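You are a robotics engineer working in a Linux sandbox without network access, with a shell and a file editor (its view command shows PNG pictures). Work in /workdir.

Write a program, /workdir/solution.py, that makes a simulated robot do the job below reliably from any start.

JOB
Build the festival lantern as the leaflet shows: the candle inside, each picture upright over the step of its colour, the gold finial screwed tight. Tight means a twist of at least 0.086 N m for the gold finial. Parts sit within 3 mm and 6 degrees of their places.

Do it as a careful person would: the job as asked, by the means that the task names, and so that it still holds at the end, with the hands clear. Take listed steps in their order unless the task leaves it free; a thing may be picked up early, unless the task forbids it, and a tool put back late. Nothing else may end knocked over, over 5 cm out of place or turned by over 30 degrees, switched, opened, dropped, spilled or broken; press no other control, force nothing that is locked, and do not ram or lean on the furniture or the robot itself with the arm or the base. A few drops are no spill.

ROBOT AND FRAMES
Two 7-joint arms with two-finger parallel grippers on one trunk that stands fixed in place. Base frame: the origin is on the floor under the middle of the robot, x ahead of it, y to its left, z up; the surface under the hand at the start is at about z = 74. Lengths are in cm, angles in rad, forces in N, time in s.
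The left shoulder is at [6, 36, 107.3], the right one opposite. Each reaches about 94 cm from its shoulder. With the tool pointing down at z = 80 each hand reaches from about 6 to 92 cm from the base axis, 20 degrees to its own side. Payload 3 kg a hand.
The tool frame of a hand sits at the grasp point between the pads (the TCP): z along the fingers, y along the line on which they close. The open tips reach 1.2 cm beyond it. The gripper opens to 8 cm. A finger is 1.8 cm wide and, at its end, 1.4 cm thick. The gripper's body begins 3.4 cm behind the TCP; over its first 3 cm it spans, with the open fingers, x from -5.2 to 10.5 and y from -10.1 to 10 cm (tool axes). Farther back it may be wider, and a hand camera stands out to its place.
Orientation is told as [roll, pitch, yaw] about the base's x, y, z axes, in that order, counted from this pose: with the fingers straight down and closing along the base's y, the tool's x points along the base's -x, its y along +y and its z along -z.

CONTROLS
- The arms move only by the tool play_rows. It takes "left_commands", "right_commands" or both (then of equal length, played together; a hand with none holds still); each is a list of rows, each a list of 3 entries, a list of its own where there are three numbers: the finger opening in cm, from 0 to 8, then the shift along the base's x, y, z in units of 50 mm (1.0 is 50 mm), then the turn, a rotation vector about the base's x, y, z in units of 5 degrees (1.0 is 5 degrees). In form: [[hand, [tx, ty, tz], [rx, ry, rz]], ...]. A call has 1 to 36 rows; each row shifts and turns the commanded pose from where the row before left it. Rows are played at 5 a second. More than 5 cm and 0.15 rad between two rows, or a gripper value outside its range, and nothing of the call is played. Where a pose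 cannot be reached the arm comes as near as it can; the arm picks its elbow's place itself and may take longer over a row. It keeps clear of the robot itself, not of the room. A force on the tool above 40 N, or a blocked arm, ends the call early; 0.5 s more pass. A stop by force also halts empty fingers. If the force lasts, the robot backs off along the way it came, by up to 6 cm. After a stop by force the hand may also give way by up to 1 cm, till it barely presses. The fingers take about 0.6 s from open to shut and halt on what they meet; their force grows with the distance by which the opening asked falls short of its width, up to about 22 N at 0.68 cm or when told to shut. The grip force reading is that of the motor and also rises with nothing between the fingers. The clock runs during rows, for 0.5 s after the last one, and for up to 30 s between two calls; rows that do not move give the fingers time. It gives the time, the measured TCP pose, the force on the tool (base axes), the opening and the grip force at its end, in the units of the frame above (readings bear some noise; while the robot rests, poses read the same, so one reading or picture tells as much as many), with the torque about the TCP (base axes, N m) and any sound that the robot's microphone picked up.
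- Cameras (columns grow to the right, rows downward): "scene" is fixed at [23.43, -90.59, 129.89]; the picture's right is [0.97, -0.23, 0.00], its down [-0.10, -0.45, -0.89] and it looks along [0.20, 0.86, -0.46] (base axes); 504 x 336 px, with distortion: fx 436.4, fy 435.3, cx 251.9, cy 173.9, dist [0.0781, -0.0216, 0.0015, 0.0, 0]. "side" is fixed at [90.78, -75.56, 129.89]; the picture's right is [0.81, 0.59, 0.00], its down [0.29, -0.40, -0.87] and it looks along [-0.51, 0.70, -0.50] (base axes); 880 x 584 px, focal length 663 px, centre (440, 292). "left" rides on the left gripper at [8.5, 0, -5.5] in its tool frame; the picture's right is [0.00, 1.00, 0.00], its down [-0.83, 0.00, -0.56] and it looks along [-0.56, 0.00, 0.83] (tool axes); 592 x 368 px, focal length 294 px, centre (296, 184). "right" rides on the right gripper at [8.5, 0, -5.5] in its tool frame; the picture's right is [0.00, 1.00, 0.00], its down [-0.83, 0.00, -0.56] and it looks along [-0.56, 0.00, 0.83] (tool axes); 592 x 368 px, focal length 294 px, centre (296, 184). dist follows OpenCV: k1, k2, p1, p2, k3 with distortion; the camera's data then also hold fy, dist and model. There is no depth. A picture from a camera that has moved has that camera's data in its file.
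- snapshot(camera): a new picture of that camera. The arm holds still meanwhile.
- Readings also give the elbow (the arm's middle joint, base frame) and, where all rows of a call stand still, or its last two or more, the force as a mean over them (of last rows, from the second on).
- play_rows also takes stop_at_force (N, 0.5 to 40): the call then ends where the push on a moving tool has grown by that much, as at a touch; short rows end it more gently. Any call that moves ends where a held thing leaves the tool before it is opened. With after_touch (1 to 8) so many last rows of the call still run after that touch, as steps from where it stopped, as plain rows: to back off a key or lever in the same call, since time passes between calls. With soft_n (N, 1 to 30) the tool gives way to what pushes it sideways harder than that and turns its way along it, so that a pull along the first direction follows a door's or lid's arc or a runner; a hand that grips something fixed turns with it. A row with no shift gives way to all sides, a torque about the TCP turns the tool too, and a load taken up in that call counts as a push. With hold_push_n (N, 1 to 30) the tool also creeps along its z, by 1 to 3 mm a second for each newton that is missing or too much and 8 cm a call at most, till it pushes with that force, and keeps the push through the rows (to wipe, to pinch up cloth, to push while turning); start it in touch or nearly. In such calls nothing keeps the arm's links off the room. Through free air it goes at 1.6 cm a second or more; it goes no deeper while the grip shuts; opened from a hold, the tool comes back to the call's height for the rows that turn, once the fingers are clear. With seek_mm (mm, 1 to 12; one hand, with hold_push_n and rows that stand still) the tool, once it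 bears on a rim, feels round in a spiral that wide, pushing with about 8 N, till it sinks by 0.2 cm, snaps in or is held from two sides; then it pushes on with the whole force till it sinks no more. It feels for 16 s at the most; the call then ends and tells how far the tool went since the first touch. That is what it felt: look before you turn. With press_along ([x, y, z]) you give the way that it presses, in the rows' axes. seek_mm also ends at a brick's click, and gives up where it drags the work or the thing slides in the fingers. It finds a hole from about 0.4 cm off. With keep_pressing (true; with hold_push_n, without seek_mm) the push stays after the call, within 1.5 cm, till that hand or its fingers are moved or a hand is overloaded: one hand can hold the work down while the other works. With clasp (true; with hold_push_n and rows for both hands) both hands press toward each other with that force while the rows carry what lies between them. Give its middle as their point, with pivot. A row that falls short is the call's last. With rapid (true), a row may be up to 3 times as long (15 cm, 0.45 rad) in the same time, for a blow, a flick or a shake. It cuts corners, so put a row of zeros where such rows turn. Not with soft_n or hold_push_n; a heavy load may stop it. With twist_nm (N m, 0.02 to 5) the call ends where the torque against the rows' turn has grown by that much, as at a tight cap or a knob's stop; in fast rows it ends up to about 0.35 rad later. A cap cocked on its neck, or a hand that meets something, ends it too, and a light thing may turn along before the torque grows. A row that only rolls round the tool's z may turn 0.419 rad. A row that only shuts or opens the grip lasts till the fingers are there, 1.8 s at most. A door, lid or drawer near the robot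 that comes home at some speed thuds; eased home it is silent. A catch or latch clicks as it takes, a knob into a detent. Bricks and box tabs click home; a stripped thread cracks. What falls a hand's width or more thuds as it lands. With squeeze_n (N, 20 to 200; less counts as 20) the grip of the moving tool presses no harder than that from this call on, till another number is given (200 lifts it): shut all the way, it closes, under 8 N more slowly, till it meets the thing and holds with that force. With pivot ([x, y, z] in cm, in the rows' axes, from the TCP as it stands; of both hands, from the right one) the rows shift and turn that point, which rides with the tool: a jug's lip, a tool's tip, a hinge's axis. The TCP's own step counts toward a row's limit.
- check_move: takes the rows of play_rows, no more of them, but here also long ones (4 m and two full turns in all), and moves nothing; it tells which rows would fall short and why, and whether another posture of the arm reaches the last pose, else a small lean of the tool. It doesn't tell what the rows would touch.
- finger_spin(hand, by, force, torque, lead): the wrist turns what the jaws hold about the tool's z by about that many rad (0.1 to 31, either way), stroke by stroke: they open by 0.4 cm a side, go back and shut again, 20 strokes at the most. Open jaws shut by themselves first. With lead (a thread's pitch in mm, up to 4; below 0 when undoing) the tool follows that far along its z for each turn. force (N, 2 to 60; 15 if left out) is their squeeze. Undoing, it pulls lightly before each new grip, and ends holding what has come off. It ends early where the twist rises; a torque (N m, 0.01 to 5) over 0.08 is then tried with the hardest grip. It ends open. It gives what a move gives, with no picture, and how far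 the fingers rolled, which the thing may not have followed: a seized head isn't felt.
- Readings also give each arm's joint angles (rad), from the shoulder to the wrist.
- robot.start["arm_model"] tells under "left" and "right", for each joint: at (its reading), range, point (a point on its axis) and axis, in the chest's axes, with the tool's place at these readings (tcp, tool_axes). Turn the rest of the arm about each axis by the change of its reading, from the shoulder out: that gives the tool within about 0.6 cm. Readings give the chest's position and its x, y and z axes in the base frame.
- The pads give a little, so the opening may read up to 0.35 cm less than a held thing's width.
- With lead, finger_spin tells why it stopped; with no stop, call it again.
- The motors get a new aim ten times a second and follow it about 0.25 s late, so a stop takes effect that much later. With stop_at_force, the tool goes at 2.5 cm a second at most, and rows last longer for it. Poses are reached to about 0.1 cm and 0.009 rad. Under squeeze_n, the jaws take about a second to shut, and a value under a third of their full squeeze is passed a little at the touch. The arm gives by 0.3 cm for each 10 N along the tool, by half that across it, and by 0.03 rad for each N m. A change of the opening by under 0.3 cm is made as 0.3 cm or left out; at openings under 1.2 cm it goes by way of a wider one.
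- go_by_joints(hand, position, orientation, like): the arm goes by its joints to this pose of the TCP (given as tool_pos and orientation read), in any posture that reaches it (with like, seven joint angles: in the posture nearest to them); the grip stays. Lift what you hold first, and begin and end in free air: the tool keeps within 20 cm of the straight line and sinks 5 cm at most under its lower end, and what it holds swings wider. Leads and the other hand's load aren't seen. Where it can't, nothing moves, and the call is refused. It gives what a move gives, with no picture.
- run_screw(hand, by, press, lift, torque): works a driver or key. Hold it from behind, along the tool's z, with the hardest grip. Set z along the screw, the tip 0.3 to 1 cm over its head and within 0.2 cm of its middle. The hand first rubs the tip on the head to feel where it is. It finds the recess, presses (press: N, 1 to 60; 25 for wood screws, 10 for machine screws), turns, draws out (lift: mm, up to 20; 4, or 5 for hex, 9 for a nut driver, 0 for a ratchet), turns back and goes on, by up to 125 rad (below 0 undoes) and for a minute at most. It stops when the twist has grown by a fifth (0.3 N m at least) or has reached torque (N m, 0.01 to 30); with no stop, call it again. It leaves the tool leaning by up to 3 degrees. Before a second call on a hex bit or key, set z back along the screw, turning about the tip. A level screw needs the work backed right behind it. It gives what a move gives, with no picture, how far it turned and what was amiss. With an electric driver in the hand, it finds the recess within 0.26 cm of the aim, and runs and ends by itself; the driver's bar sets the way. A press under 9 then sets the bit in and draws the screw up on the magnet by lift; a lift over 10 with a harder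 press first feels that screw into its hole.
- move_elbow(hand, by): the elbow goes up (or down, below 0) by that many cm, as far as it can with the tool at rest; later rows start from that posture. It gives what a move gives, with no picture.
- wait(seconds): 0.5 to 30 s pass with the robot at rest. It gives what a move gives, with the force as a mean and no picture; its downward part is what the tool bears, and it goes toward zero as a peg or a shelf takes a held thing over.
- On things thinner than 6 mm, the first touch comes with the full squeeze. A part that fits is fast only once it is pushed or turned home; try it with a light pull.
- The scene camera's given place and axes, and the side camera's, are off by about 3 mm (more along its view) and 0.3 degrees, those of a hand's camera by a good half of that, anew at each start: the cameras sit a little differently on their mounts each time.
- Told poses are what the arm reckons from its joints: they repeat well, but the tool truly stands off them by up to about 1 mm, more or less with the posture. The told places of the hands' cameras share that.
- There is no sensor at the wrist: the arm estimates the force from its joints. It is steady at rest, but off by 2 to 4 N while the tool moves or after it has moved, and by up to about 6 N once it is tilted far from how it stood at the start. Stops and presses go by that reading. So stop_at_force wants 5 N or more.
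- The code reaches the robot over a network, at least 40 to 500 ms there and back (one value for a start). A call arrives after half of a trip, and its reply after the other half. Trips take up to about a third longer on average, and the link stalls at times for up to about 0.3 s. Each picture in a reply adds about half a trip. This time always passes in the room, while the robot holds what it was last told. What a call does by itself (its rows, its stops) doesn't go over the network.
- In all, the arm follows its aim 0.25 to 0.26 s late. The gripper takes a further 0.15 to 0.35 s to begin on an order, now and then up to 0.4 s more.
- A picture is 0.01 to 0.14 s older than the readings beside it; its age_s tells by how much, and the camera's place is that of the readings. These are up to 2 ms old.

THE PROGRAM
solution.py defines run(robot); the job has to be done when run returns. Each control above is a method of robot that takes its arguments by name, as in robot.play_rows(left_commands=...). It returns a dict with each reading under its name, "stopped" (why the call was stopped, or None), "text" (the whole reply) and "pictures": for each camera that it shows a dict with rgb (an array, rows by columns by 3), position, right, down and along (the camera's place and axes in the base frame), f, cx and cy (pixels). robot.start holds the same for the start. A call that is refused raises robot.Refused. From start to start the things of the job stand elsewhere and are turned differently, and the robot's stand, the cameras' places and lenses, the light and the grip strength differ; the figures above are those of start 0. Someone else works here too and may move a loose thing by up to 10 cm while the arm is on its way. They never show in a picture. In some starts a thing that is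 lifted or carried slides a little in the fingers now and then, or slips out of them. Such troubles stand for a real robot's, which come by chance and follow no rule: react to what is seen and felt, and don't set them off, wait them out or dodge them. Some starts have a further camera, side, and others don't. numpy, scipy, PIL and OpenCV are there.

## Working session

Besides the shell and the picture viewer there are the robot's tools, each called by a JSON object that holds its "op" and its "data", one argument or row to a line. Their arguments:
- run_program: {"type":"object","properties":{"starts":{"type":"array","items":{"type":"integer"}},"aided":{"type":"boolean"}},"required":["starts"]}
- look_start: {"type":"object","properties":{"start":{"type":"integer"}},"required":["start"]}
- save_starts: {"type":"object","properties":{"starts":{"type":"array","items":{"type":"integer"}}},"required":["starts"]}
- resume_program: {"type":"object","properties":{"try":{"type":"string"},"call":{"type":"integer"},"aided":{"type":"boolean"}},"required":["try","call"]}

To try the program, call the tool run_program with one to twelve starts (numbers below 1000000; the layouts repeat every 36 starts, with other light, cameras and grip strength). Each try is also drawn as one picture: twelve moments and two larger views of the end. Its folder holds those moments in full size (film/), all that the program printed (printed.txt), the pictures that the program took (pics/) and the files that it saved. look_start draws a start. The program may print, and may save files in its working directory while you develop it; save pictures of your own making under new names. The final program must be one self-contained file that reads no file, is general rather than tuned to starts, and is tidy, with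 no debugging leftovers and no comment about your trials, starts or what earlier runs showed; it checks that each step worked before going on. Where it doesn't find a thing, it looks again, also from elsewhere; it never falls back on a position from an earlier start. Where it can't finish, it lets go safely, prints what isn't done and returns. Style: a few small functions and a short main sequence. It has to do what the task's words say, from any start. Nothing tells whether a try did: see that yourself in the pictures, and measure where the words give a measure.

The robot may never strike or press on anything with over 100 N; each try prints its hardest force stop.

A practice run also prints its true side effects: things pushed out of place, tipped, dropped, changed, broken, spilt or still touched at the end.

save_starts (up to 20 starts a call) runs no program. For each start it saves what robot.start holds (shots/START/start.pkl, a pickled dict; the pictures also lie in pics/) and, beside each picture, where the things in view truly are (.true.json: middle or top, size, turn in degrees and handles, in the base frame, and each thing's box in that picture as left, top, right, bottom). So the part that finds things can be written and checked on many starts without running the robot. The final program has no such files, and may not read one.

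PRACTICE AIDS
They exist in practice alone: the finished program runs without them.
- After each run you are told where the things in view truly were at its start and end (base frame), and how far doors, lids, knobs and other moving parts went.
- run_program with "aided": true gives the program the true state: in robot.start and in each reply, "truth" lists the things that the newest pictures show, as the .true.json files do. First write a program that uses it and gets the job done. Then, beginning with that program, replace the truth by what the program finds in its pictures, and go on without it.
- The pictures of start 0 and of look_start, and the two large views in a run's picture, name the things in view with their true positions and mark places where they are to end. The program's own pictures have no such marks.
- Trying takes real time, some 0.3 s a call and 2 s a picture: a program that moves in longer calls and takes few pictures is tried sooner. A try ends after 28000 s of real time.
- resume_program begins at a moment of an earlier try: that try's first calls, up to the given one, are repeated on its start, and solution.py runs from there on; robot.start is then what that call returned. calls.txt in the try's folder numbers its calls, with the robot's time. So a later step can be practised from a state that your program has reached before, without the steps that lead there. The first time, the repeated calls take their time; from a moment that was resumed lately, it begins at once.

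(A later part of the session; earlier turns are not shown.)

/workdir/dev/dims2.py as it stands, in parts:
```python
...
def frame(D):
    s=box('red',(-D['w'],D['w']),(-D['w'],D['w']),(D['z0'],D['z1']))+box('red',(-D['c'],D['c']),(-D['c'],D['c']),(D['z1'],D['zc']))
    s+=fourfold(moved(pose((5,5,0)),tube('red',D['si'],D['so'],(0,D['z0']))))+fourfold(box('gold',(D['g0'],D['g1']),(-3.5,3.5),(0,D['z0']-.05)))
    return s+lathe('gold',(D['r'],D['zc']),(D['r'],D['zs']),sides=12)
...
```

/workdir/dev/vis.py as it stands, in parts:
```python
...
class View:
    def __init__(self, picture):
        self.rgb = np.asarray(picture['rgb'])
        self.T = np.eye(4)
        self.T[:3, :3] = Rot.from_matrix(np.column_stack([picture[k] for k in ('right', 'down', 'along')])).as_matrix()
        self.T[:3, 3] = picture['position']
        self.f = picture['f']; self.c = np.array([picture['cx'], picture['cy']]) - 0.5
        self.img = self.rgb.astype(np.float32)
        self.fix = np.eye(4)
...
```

View /workdir/dev/a.png

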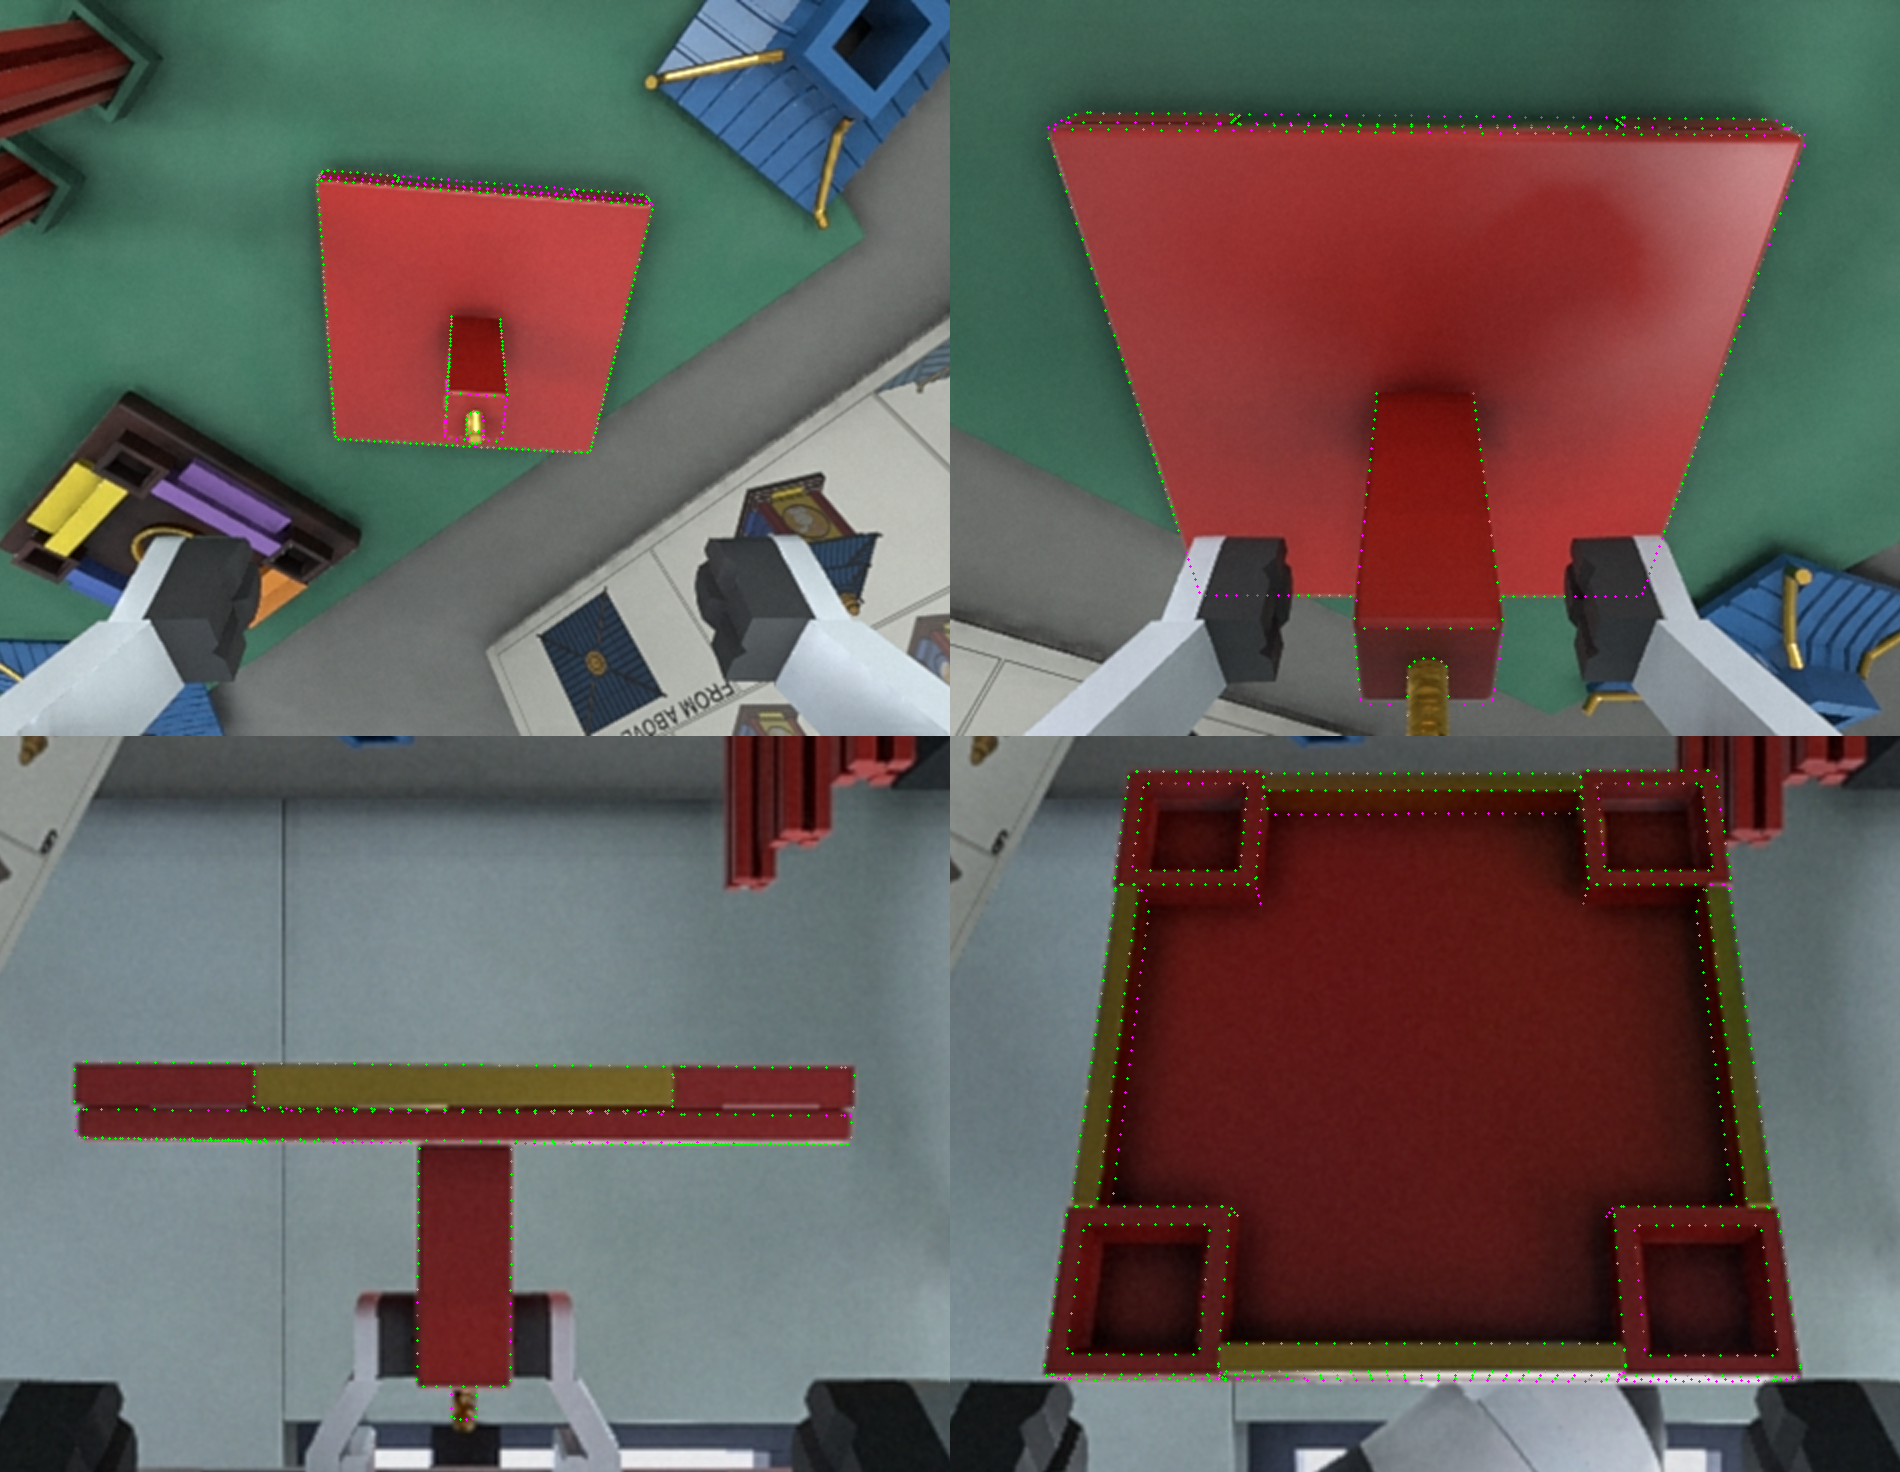

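View /workdir/dev/b.png

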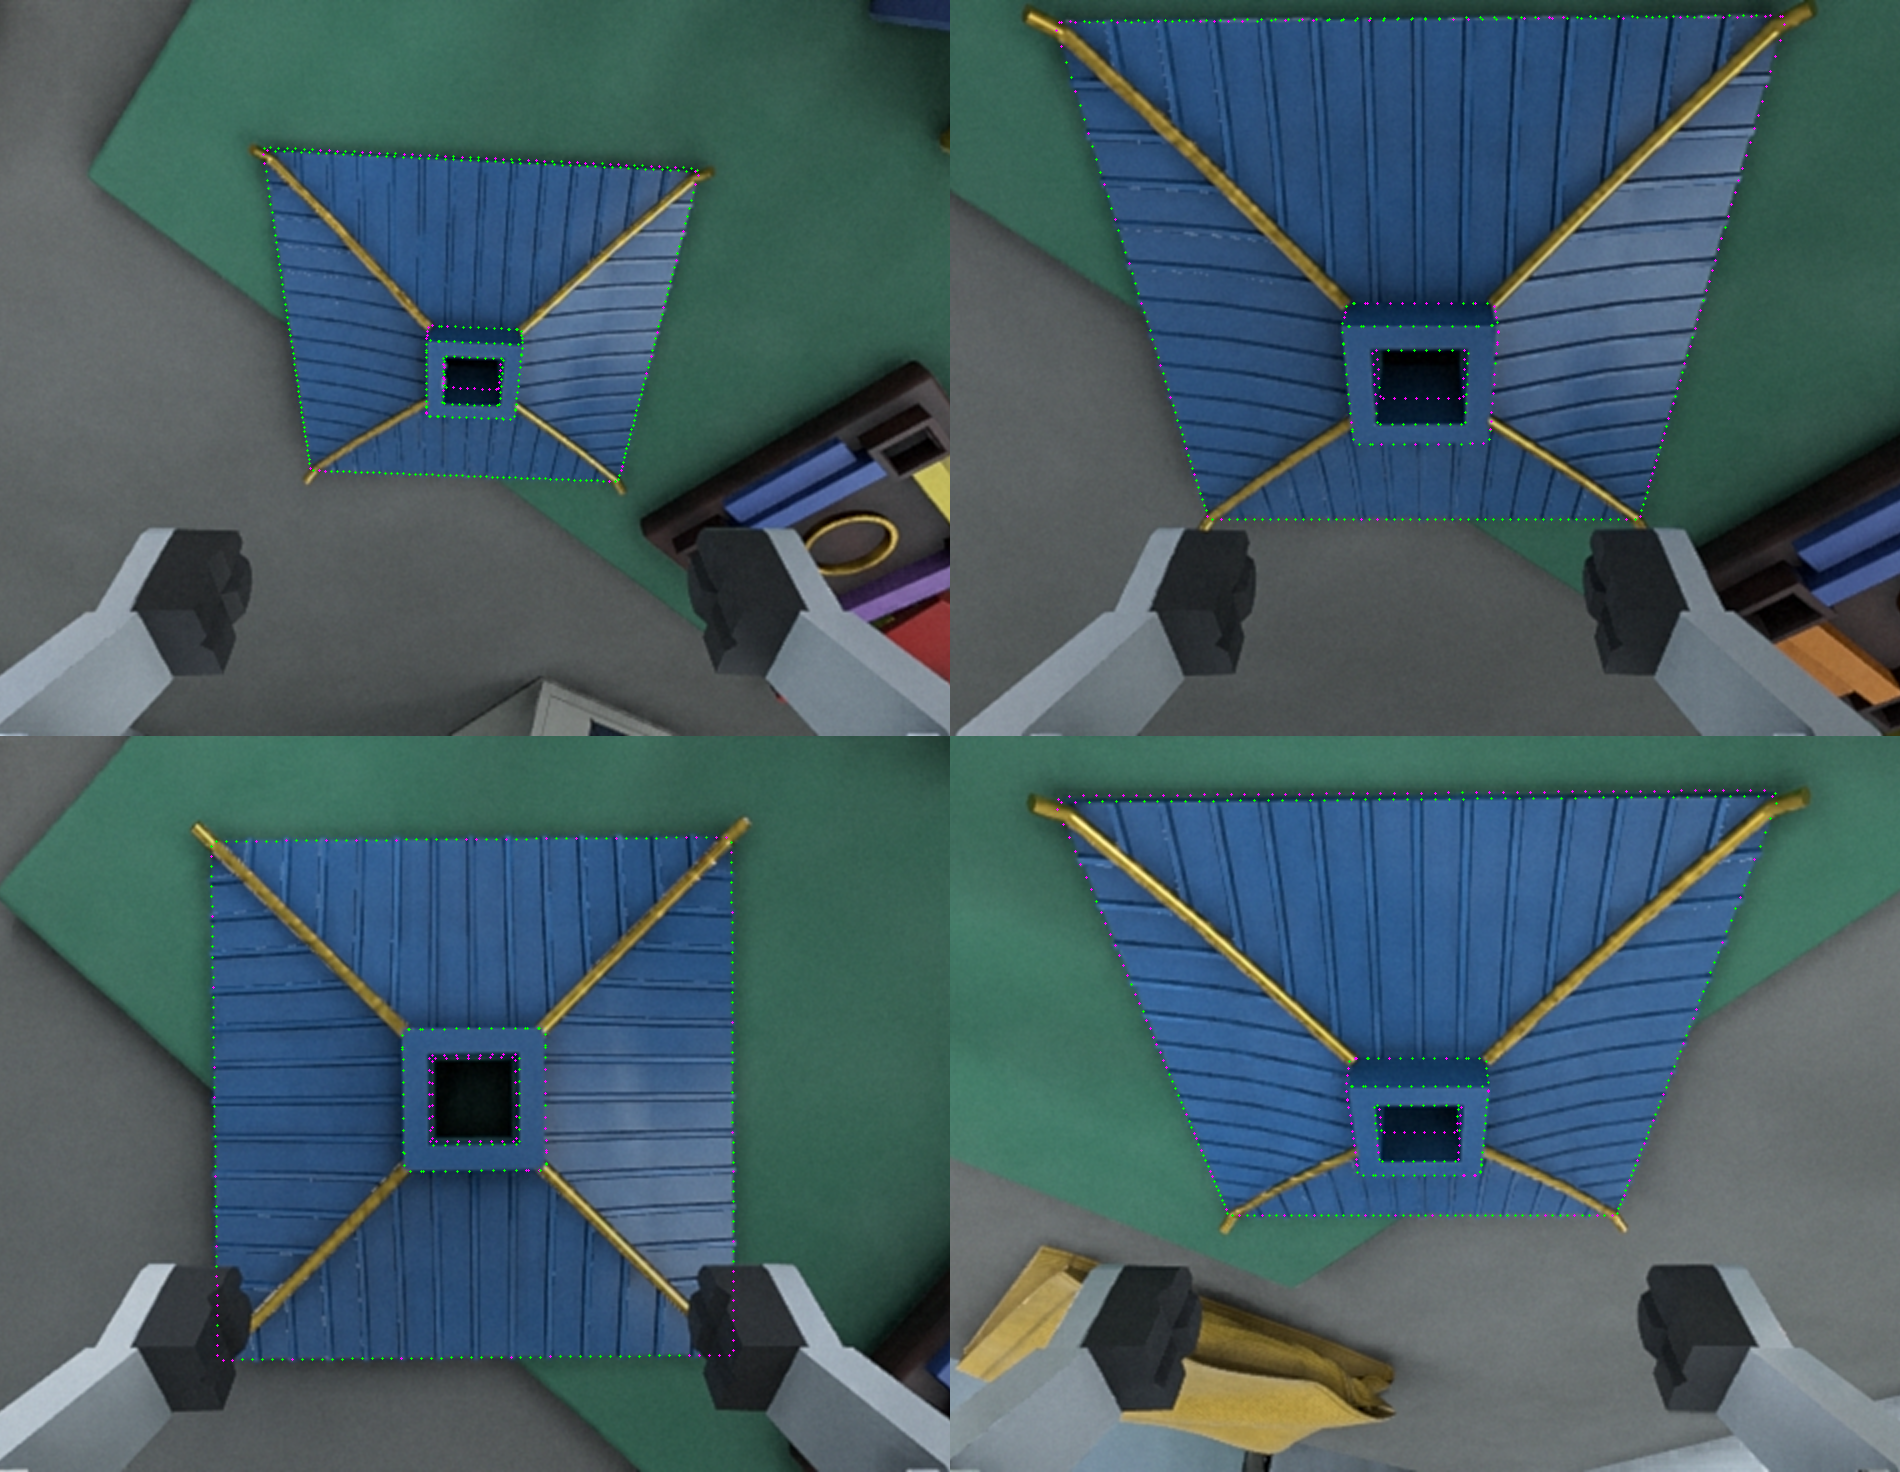

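```bash
mkdir -p /workdir/src; cd /workdir; cat > src/1_geometry.py <<'E'
"""Builds the festival lantern with two arms, guided by the cameras on the hands.

Lengths are in cm and angles in rad. A pose is a 4 x 4 matrix; a part's own
frame has its origin under its middle and z up.
"""
from itertools import product

import cv2
import numpy as np
from numpy.linalg import inv, norm
from scipy.optimize import least_squares
from scipy.spatial import ConvexHull
from scipy.spatial.transform import Rotation

TABLE, BOARD = 74.0, 75.2
QUARTER = np.pi / 2


class Setback(Exception):
    """A step did not work out; the job may look again and retry."""


# ---------------------------------------------------------------- geometry

def pose(shift=(0, 0, 0), turn=(0, 0, 0)):
    result = np.eye(4)
    result[:3, :3] = Rotation.from_rotvec(np.array(turn, float)).as_matrix()
    result[:3, 3] = shift
    return result


def spin(angle):
    return pose(turn=(0, 0, angle))


def pitch(angle):
    return pose(turn=(0, angle, 0))


def up(height):
    return pose((0, 0, height))


def put(frame, points):
    return np.asarray(points) @ frame[:3, :3].T + frame[:3, 3]


def turn_of(frame):
    return Rotation.from_matrix(frame[:3, :3]).as_rotvec()


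def tilt_of(frame):
    return np.arccos(np.clip(frame[2, 2], -1, 1))


def lean_and_yaw(frame):
    """Splits a rotation into a turn about the vertical and a lean after it."""
    hinge = np.cross((0, 0, 1), frame[:3, 2])
    lean = hinge / (norm(hinge) + 1e-12) * tilt_of(frame)
    level = pose(turn=-lean) @ frame
    return lean, np.arctan2(level[1, 0], level[0, 0])


def wrap(angle, period=2 * np.pi):
    return (angle + period / 2) % period - period / 2


def box(colour, xs, ys, zs):
    return [(colour, np.array(list(product(xs, ys, zs)), float))]


def lathe(colour, *profile, sides=24):
    angles = (np.arange(sides) + 0.5) * 2 * np.pi / sides
    return [(colour, np.array([(r * np.cos(a), r * np.sin(a), z)
                               for r, z in profile for a in angles]))]


def pyramid(colour, *profile):
    return lathe(colour, *[(half * np.sqrt(2), z) for half, z in profile], sides=4)


def moved(frame, solids):
    return [(colour, put(frame, corners)) for colour, corners in solids]


def around(solids, count=4):
    return sum((moved(spin(k * 2 * np.pi / count), solids) for k in range(count)), [])


def tube(colour, inner, outer, zs):
    return around(box(colour, (inner, outer), (-outer, outer), zs))


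class Shape:
    """Coloured convex solids with points along the edges of the sharp ones."""

    def __init__(self, sharp, rounded=()):
        solids = [*sharp, *rounded]
        hulls = [ConvexHull(corners) for _, corners in solids]
        self.colours = np.array([colour for colour, _ in solids])
        self.planes = [np.unique(hull.equations.round(6), axis=0) for hull in hulls]
        self.corners = np.vstack([corners for _, corners in solids])
        self.low, self.high = self.corners.min(0), self.corners.max(0)
        self.middle = (self.low + self.high) / 2
        samples = [(*sample, hull.points.mean(0), [k] * 3)
                   for k, hull in enumerate(hulls[:len(sharp)]) for sample in self.along_edges(hull)]
        samples = np.array(samples)
        samples = samples[self.on_surface(samples)].transpose(1, 0, 2)
        self.points, self.tangents, self.face_a, self.face_b, self.centres, owners = samples
        self.hues = self.colours[owners[:, 0].astype(int)]

    @staticmethod
    def along_edges(hull, step=0.3):
        for i, neighbours in enumerate(hull.neighbors):
            for j in neighbours[neighbours > i]:
                a, b = hull.equations[[i, j], :3]
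                if a @ b < 0.9999:
                    p, q = hull.points[np.intersect1d(hull.simplices[i], hull.simplices[j])]
                    count = max(1, round(norm(q - p) / step))
                    for k in range(count):
                        yield p + (q - p) * (k + 0.5) / count, (q - p) / norm(q - p), a, b

    def on_surface(self, samples):
        """Tells which edge points are not on a seam between solids of one colour."""
        points, _, a, b, _, owners = samples.transpose(1, 0, 2)
        owners = owners[:, 0].astype(int)
        free = np.ones(len(points), bool)
        for k, planes in enumerate(self.planes):
            kin = (self.colours[owners] == self.colours[k]) & (owners != k)
            for way in (a + b, a - b, b - a):
                free &= ~kin | (((points + 0.01 * way) @ planes[:, :3].T + planes[:, 3]).max(1) > 0)
        return free

    def hides(self, eye, points, hues=None):
        """Tells which points lie behind the shape, or behind solids of their own hue."""
        rays = eye - points
        lengths = norm(rays, axis=1)
        off_line = norm(np.cross(rays, eye - self.middle), axis=1) / lengths
        near = off_line < norm(self.high - self.middle)
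        hidden = np.zeros(len(points), bool)
        for colour, planes in zip(self.colours, self.planes):
            k = np.flatnonzero(near if hues is None else near & (hues == colour))
            if len(k):
                rate = rays[k] @ planes[:, :3].T + 1e-12
                crossing = -(points[k] @ planes[:, :3].T + planes[:, 3] + 0.005) / rate
                enter = np.where(rate < 0, crossing, 0).max(1).clip(0)
                leave = np.where(rate > 0, crossing, 1).min(1).clip(None, 1)
                hidden[k] |= (leave - enter) * lengths[k] > 0.01
        return hidden

    def edges_facing(self, eye, creases):
        """Gives the points on the solids' outlines, and on their creases if asked."""
        rays = eye - self.points
        a, b = (rays * self.face_a).sum(1) > 0, (rays * self.face_b).sum(1) > 0
        sharp = (self.face_a * self.face_b).sum(1) < 0.85
        return np.flatnonzero((a != b) | (a & sharp & creases))


# ---------------------------------------------------------------- the kit

SIDES = ('yellow', 'blue', 'orange', 'purple')  # the steps, anticlockwise from the plinth's -y
FLOOR, SILL, POST_LENGTH, EAVES = 1.4, 2.4, 12.4, 14.3


def plinth_shape():
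    sockets = around(moved(pose((5, 5, 0)), tube('brown', 1.065, 1.4, (FLOOR, SILL))))
    ring = around(box('gold', (2.055, 2.3), (-0.3, 0.3), (FLOOR, 1.9)), 24)
    steps = [moved(spin(k * QUARTER), box(colour, (-3.6, 3.6), (-5.6, -4.4), (FLOOR, SILL))
                   + box(colour, (-3, 3), (-7.1, -5.6), (FLOOR, 1.9)))
             for k, colour in enumerate(SIDES)]
    return Shape(sum(steps, sockets + ring), pyramid('brown', (7.5, 0), (7.5, FLOOR)))


def post_shape():
    return Shape(pyramid('red', (0.5, 0), (0.5, POST_LENGTH))
                 + around(box('red', (0.225, 0.89), (0.225, 0.89), (0, POST_LENGTH))))


def panel_shape(colour):
    return Shape(box(colour, (-4.4, 4.4), (-0.15, 0.15), (0, 10.5)))


def frame_shape():
    return Shape(around(box('red', (3.5, 6.5), (3.5, 6.5), (0, 0.75)))
                 + pyramid('red', (6.48, 0.8), (6.48, 1.28)) + pyramid('red', (1.08, 1.28), (1.08, 6.98))
                 + lathe('gold', (0.3, 6.98), (0.3, 8.1), sides=12),
                 around(box('gold', (6, 6.45), (-3.5, 3.5), (0, 0.75))))


def roof_shape(half, height):
    slopes = around([('blue', np.array([(x, side * x, z) for side in (-1, 1) for x, z in
                                        ((half - 0.6, 0.1), (1.75, 0.1), (1.75, height - 1.1))]))])
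    return Shape(tube('blue', 1.15, half, (0, 0.35)) + tube('blue', 1.15, 1.8, (0.35, height)), slopes)


def candle_shape():
    return Shape(lathe('cream', (1.9, 0), (1.9, 3.4)),
                 lathe('orange', (0.2, 3.4), (0.45, 4.2), (0.05, 5.3), sides=8))


def finial_shape():
    return Shape(lathe('gold', (1.65, 0), (1.65, 0.3)) + lathe('gold', (1.2, 0.3), (1.2, 1.3), (0.65, 1.75))
                 + lathe('gold', (0.62, 1.75), (0.83, 2.25), (0.7, 2.65), (0.05, 3.2)))


class Part:
    """A piece of the kit.

    turns: in how many turns about its axis it looks the same (ROUND: in all).
    width, grip: how wide it is where it is held, and how high the TCP stands then.
    depth: how far it slides down from the first contact to its seat.
    seat: its pose in the finished lantern, in the plinth's frame.
    """
    ROUND = 12

    def __init__(self, name, shape, turns, width=0.0, grip=0.0, depth=0.0, seat=np.eye(4)):
        self.name, self.shape, self.turns = name, shape, turns
        self.width, self.grip, self.depth, self.seat = width, grip, depth, seat
        self.pose = None
        self.rests_on = []
        self.seated = False

    def hides(self, eye, points, hues=None):
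        back = inv(self.pose)
        return self.shape.hides(put(back, eye), put(back, points), hues)

    def corners(self):
        return put(self.pose, self.shape.corners)

    def middle(self):
        return put(self.pose, self.shape.middle)
E
cat > src/2_vision.py <<'E'


# ---------------------------------------------------------------- seeing

DOWN = np.diag([-1.0, 1.0, -1.0, 1.0])  # the tool with its fingers straight down
MOUNT = np.array([[0, -0.8271, -0.5621, 8.5], [1, 0, 0, 0], [0, -0.5621, 0.8271, -5.5], [0, 0, 0, 1]])
COLOURS = {  # hue and its spread in degrees, range of saturation, least brightness
    'red': (358, 14, 0.3, 1, 0.12), 'orange': (27, 11, 0.45, 1, 0.2), 'gold': (44, 13, 0.42, 1, 0.12),
    'yellow': (57, 11, 0.4, 1, 0.2), 'blue': (217, 20, 0.3, 1, 0.1), 'purple': (272, 22, 0.25, 1, 0.15),
    'cream': (55, 40, 0.05, 0.4, 0.5), 'green': (152, 22, 0.25, 1, 0.1)}


def finger_solids(gap):
    tip = box('finger', (-1.05, 1.05), (gap / 2 - 0.05, gap / 2 + 1.55), (-1.0, 1.3))[0][1]
    root = box('finger', (-1.25, 1.25), (gap / 2 + 0.6, gap / 2 + 2.9), (-3.4, -2.2))[0][1]
    return around([('finger', tip), ('finger', np.vstack([tip[tip[:, 2] < 0], root]))], 2)


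class View:
    """A picture from a hand, with the camera's pose and a mask for each colour."""

    def __init__(self, picture, gap, correction):
        axes = np.column_stack([picture[key] for key in ('right', 'down', 'along')])
        self.told = pose(picture['position'], Rotation.from_matrix(axes).as_rotvec())
        self.camera = self.told @ correction
        self.tool = self.told @ inv(MOUNT)
        self.focal = picture['f']
        self.centre = np.array([picture['cx'], picture['cy']]) - 0.5
        self.image = np.asarray(picture['rgb'], np.float32)
        hue, saturation, value = cv2.split(cv2.cvtColor(
            cv2.GaussianBlur(self.image, (0, 0), 0.7) / 255, cv2.COLOR_RGB2HSV))
        self.masks = {name: np.float32((abs(wrap(hue - mean, 360)) < spread) & (saturation > pale)
                                       & (saturation <= rich) & (value > dark))
                      for name, (mean, spread, pale, rich, dark) in COLOURS.items()}
        self.clear = np.zeros_like(hue)
        self.clear[3:-3, 3:-3] = 1
        for _, corners in finger_solids(gap):
            outline = cv2.convexHull(np.int32(self.project(put(self.tool, corners))))
            cv2.fillConvexPoly(self.clear, outline, 0)

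    def project(self, points):
        local = put(inv(self.camera), points)
        return local[..., :2] / np.maximum(local[..., 2:], 0.5) * self.focal + self.centre

    def far_points(self, pixels):
        return put(self.camera, np.insert((pixels - self.centre) / self.focal, 2, 1, axis=-1) * 100)


def sample(image, pixels):
    return cv2.remap(image, np.float32(pixels), None, cv2.INTER_LINEAR, borderMode=cv2.BORDER_REPLICATE)


def visible_edges(view, part, scene, creases):
    """Gives a part's edge points that show in a view, their pixels and their outward normals."""
    shape, eye = part.shape, view.camera[:3, 3]
    index = shape.edges_facing(put(inv(part.pose), eye), creases)
    points = put(part.pose, shape.points[index])
    pixels = view.project(points)
    along = view.project(points + 0.01 * shape.tangents[index] @ part.pose[:3, :3].T) - pixels
    normals = along[:, ::-1] * (1, -1) / (norm(along, axis=1, keepdims=True) + 1e-12)
    outward = pixels - view.project(put(part.pose, shape.centres[index]))
    normals *= np.sign((normals * outward).sum(1, keepdims=True))
    shows = sample(view.clear, pixels[None])[0] > 0.99
    for thing in {part, *scene}:
        shows[shows] = ~thing.hides(eye, points[shows])
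        if not creases:
            beside = view.far_points(pixels[shows] + 2.5 * normals[shows])
            shows[shows] = ~thing.hides(eye, beside, shape.hues[index[shows]])
    if not creases:
        shows &= np.isin(shape.hues[index], list(COLOURS))
    return index[shows], pixels[shows], normals[shows]


def nearest_edges(view, part, scene, reach, by_colour):
    """Looks across each edge for where the part's colour ends, or else for a step in the picture.

    Gives the edge points, their normals, and the found places along these (NaN for none).
    """
    index, pixels, normals = visible_edges(view, part, scene, not by_colour)
    if not len(index):
        return np.zeros((0, 3)), normals, np.zeros(0)
    steps = np.arange(-reach - 1.5, reach + 1.6, 0.5)
    lines = pixels[:, None] + steps[:, None] * normals[:, None]
    if by_colour:
        hues = part.shape.hues[index]
        profile = sum(sample(view.masks[hue], lines) * (hues == hue)[:, None] for hue in set(hues))
        slope, least = profile[:, :-3] - profile[:, 3:], 0.5
    else:
        along = normals[:, None, ::-1] * (1, -1)
        profile = sum(sample(view.image, lines + k * along) for k in (-1.2, 0, 1.2)) / 3
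        slope, least = norm(profile[:, 3:] - profile[:, :-3], axis=2), 8
    before, at, after = slope[:, :-2], slope[:, 1:-1], slope[:, 2:]
    peaks = (at >= before) & (at > after) & (at > least) & (at > 0.25 * at.max(1, keepdims=True))
    peaks &= sample(view.clear, lines)[:, 2:-3] > 0.99
    offsets = steps[1:-4] + 0.75 + 0.25 * (before - after) / np.minimum(before - 2 * at + after, -1e-6)
    offsets = np.where(peaks, offsets, np.inf)
    best = offsets[np.arange(len(index)), abs(offsets).argmin(1)]
    places = np.where(np.isfinite(best), best + (pixels * normals).sum(1), np.nan)
    return part.shape.points[index], normals, places


def misses(views, edges, frame):
    """Gives how many pixels each edge point is off if its part stands at frame."""
    return np.concatenate([(view.project(put(frame, points)) * normals).sum(1) - places
                           for view, (points, normals, places) in zip(views, edges)])


def weighed(errors, scale):
    """Turns pixel errors into residuals that forgive outliers and count as a few dozen readings."""
    errors = errors[np.isfinite(errors)] / scale
    return np.sign(errors) * np.sqrt(np.log1p(errors ** 2) * min(1, 100 / (len(errors) + 1)))


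OUTLINE = ((16, True), (10, True), (5, True))  # reach in pixels, and whether colour decides
DETAIL = ((4, False), (2.5, False), (1.5, False))


def fit(part, views, scene, spread, stages=OUTLINE + DETAIL, about=None):
    """Moves a part onto its edges in the views, and gives the share of them that match.

    spread tells how far it may be off along and round the axes of the frame about.
    """
    about = part.pose @ pose(part.shape.middle) if about is None else about
    local, change = inv(about) @ part.pose, np.zeros(6)

    def placed(change):
        return about @ pose(*(change * spread).reshape(2, 3)) @ local

    for reach, by_colour in stages:
        edges = [nearest_edges(view, part, scene, reach, by_colour) for view in views]
        change = least_squares(lambda c: np.r_[weighed(misses(views, edges, placed(c)), reach / 4), c],
                               change, method='lm', diff_step=1e-5, ftol=1e-4).x
        part.pose = placed(change)
    errors = misses(views, edges, part.pose)
    return (abs(errors) < 1.2).sum() / (len(errors) + 10)
E
cat > src/3_arm.py <<'E'


# ---------------------------------------------------------------- moving

class Arm:
    """One arm with its gripper and camera."""

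    def __init__(self, robot, side):
        self.robot, self.side, self.readings = robot, side, robot.start
        self.sign = 1 if side == 'left' else -1
        self.shoulder = np.add(robot.start['chest position'], robot.start['arm_model'][side]['point'][1])
        self.opening = 8.0
        self.correction = np.eye(4)  # from the camera's told pose to its true one
        self.load = None

    def read(self, name):
        return np.array(self.readings[f'{self.side}_{name}'])

    def tool(self):
        turn = Rotation.from_euler('xyz', self.read('orientation')).as_rotvec()
        return pose(self.read('tool_pos'), turn) @ DOWN

    def coordinates(self, tool):
        """Gives position, lean and yaw, the yaw unwound as the wrist can take it."""
        lean, yaw = lean_and_yaw(tool @ DOWN)
        easy = self.easy_yaw(tool[:3, 3])
        return np.r_[tool[:3, 3], lean, easy + wrap(yaw - easy)]

    def easy_yaw(self, point):
        x, y, _ = point - self.shoulder
        return np.arctan2(y, x) - self.sign * np.pi / 4

    def rows(self, path, step, turn_step=0.12):
        rows = []
        for a, b in zip(map(self.coordinates, path), map(self.coordinates, path[1:])):
            turn = norm(b[3:6] - a[3:6]) + abs(b[6] - a[6])
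            count = int(np.ceil(max(norm(b[:3] - a[:3]) / step, turn / turn_step, 1)))
            frames = [pose(turn=c[3:6]) @ spin(c[6]) for c in np.linspace(a, b, count + 1)]
            rows += [[self.opening, list((b[:3] - a[:3]) / count / 5), list(np.degrees(turn_of(q @ p.T)) / 5)]
                     for p, q in zip(frames, frames[1:])]
        return rows

    def play(self, rows, **options):
        """Plays the rows and tells whether they ran to their end."""
        for k in range(0, len(rows), 36):
            self.readings = self.robot.play_rows(**{f'{self.side}_commands': rows[k:k + 36]}, **options)
            if self.readings['stopped']:
                return False
        return True

    def move(self, *path, step=4.0, start=None, **options):
        return self.play(self.rows([self.tool() if start is None else start, *path], step), **options)

    def can_follow(self, *path):
        rows = self.rows([self.tool(), *path], 30, 0.7)
        return 'short' not in self.robot.check_move(**{f'{self.side}_commands': rows})['text']

    def grip(self, opening):
        self.opening = opening
        self.play([[opening, [0, 0, 0], [0, 0, 0]]] * 2)

    def look(self):
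        picture = self.robot.snapshot(camera=self.side)['pictures'][self.side]
        return View(picture, float(self.read('finger_gap')), self.correction)


def camera_at(point, yaw, slant):
    """Gives the tool pose that puts the camera at point, its view slant off the vertical."""
    tool = spin(yaw) @ pitch(np.arcsin(-MOUNT[0, 2]) - slant) @ DOWN
    return pose(point - tool[:3, :3] @ MOUNT[:3, 3]) @ tool
E
cat > dev/t_survey.py <<'E'

def run(robot):
    arms=[Arm(robot,'left'),Arm(robot,'right')]
    park=lambda a: pose((40,a.sign*44-3,112))@DOWN
    for a in arms: a.move(park(a))
    for a in arms:
        for x,s in ((38,0.1),(46,0.5)):
            a.move(camera_at(np.array([x,a.sign*19,118.]),0,s)); a.look()
        a.move(park(a))
E
cat src/1_geometry.py src/2_vision.py src/3_arm.py dev/t_survey.py > solution.py; python -c "
import time; t=time.time()
import solution as S
for f in (S.plinth_shape,S.post_shape,S.frame_shape,S.candle_shape,S.finial_shape,lambda:S.roof_shape(7.8,3)): s=f(); print(len(s.points),len(s.planes),time.time()-t)"
```

```text
1248 49 0.458207368850708
548 5 0.4698147773742676
880 11 0.48409056663513184
360 2 0.4903991222381592
456 3 0.5050845146179199
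936 12 0.5261526107788086
```

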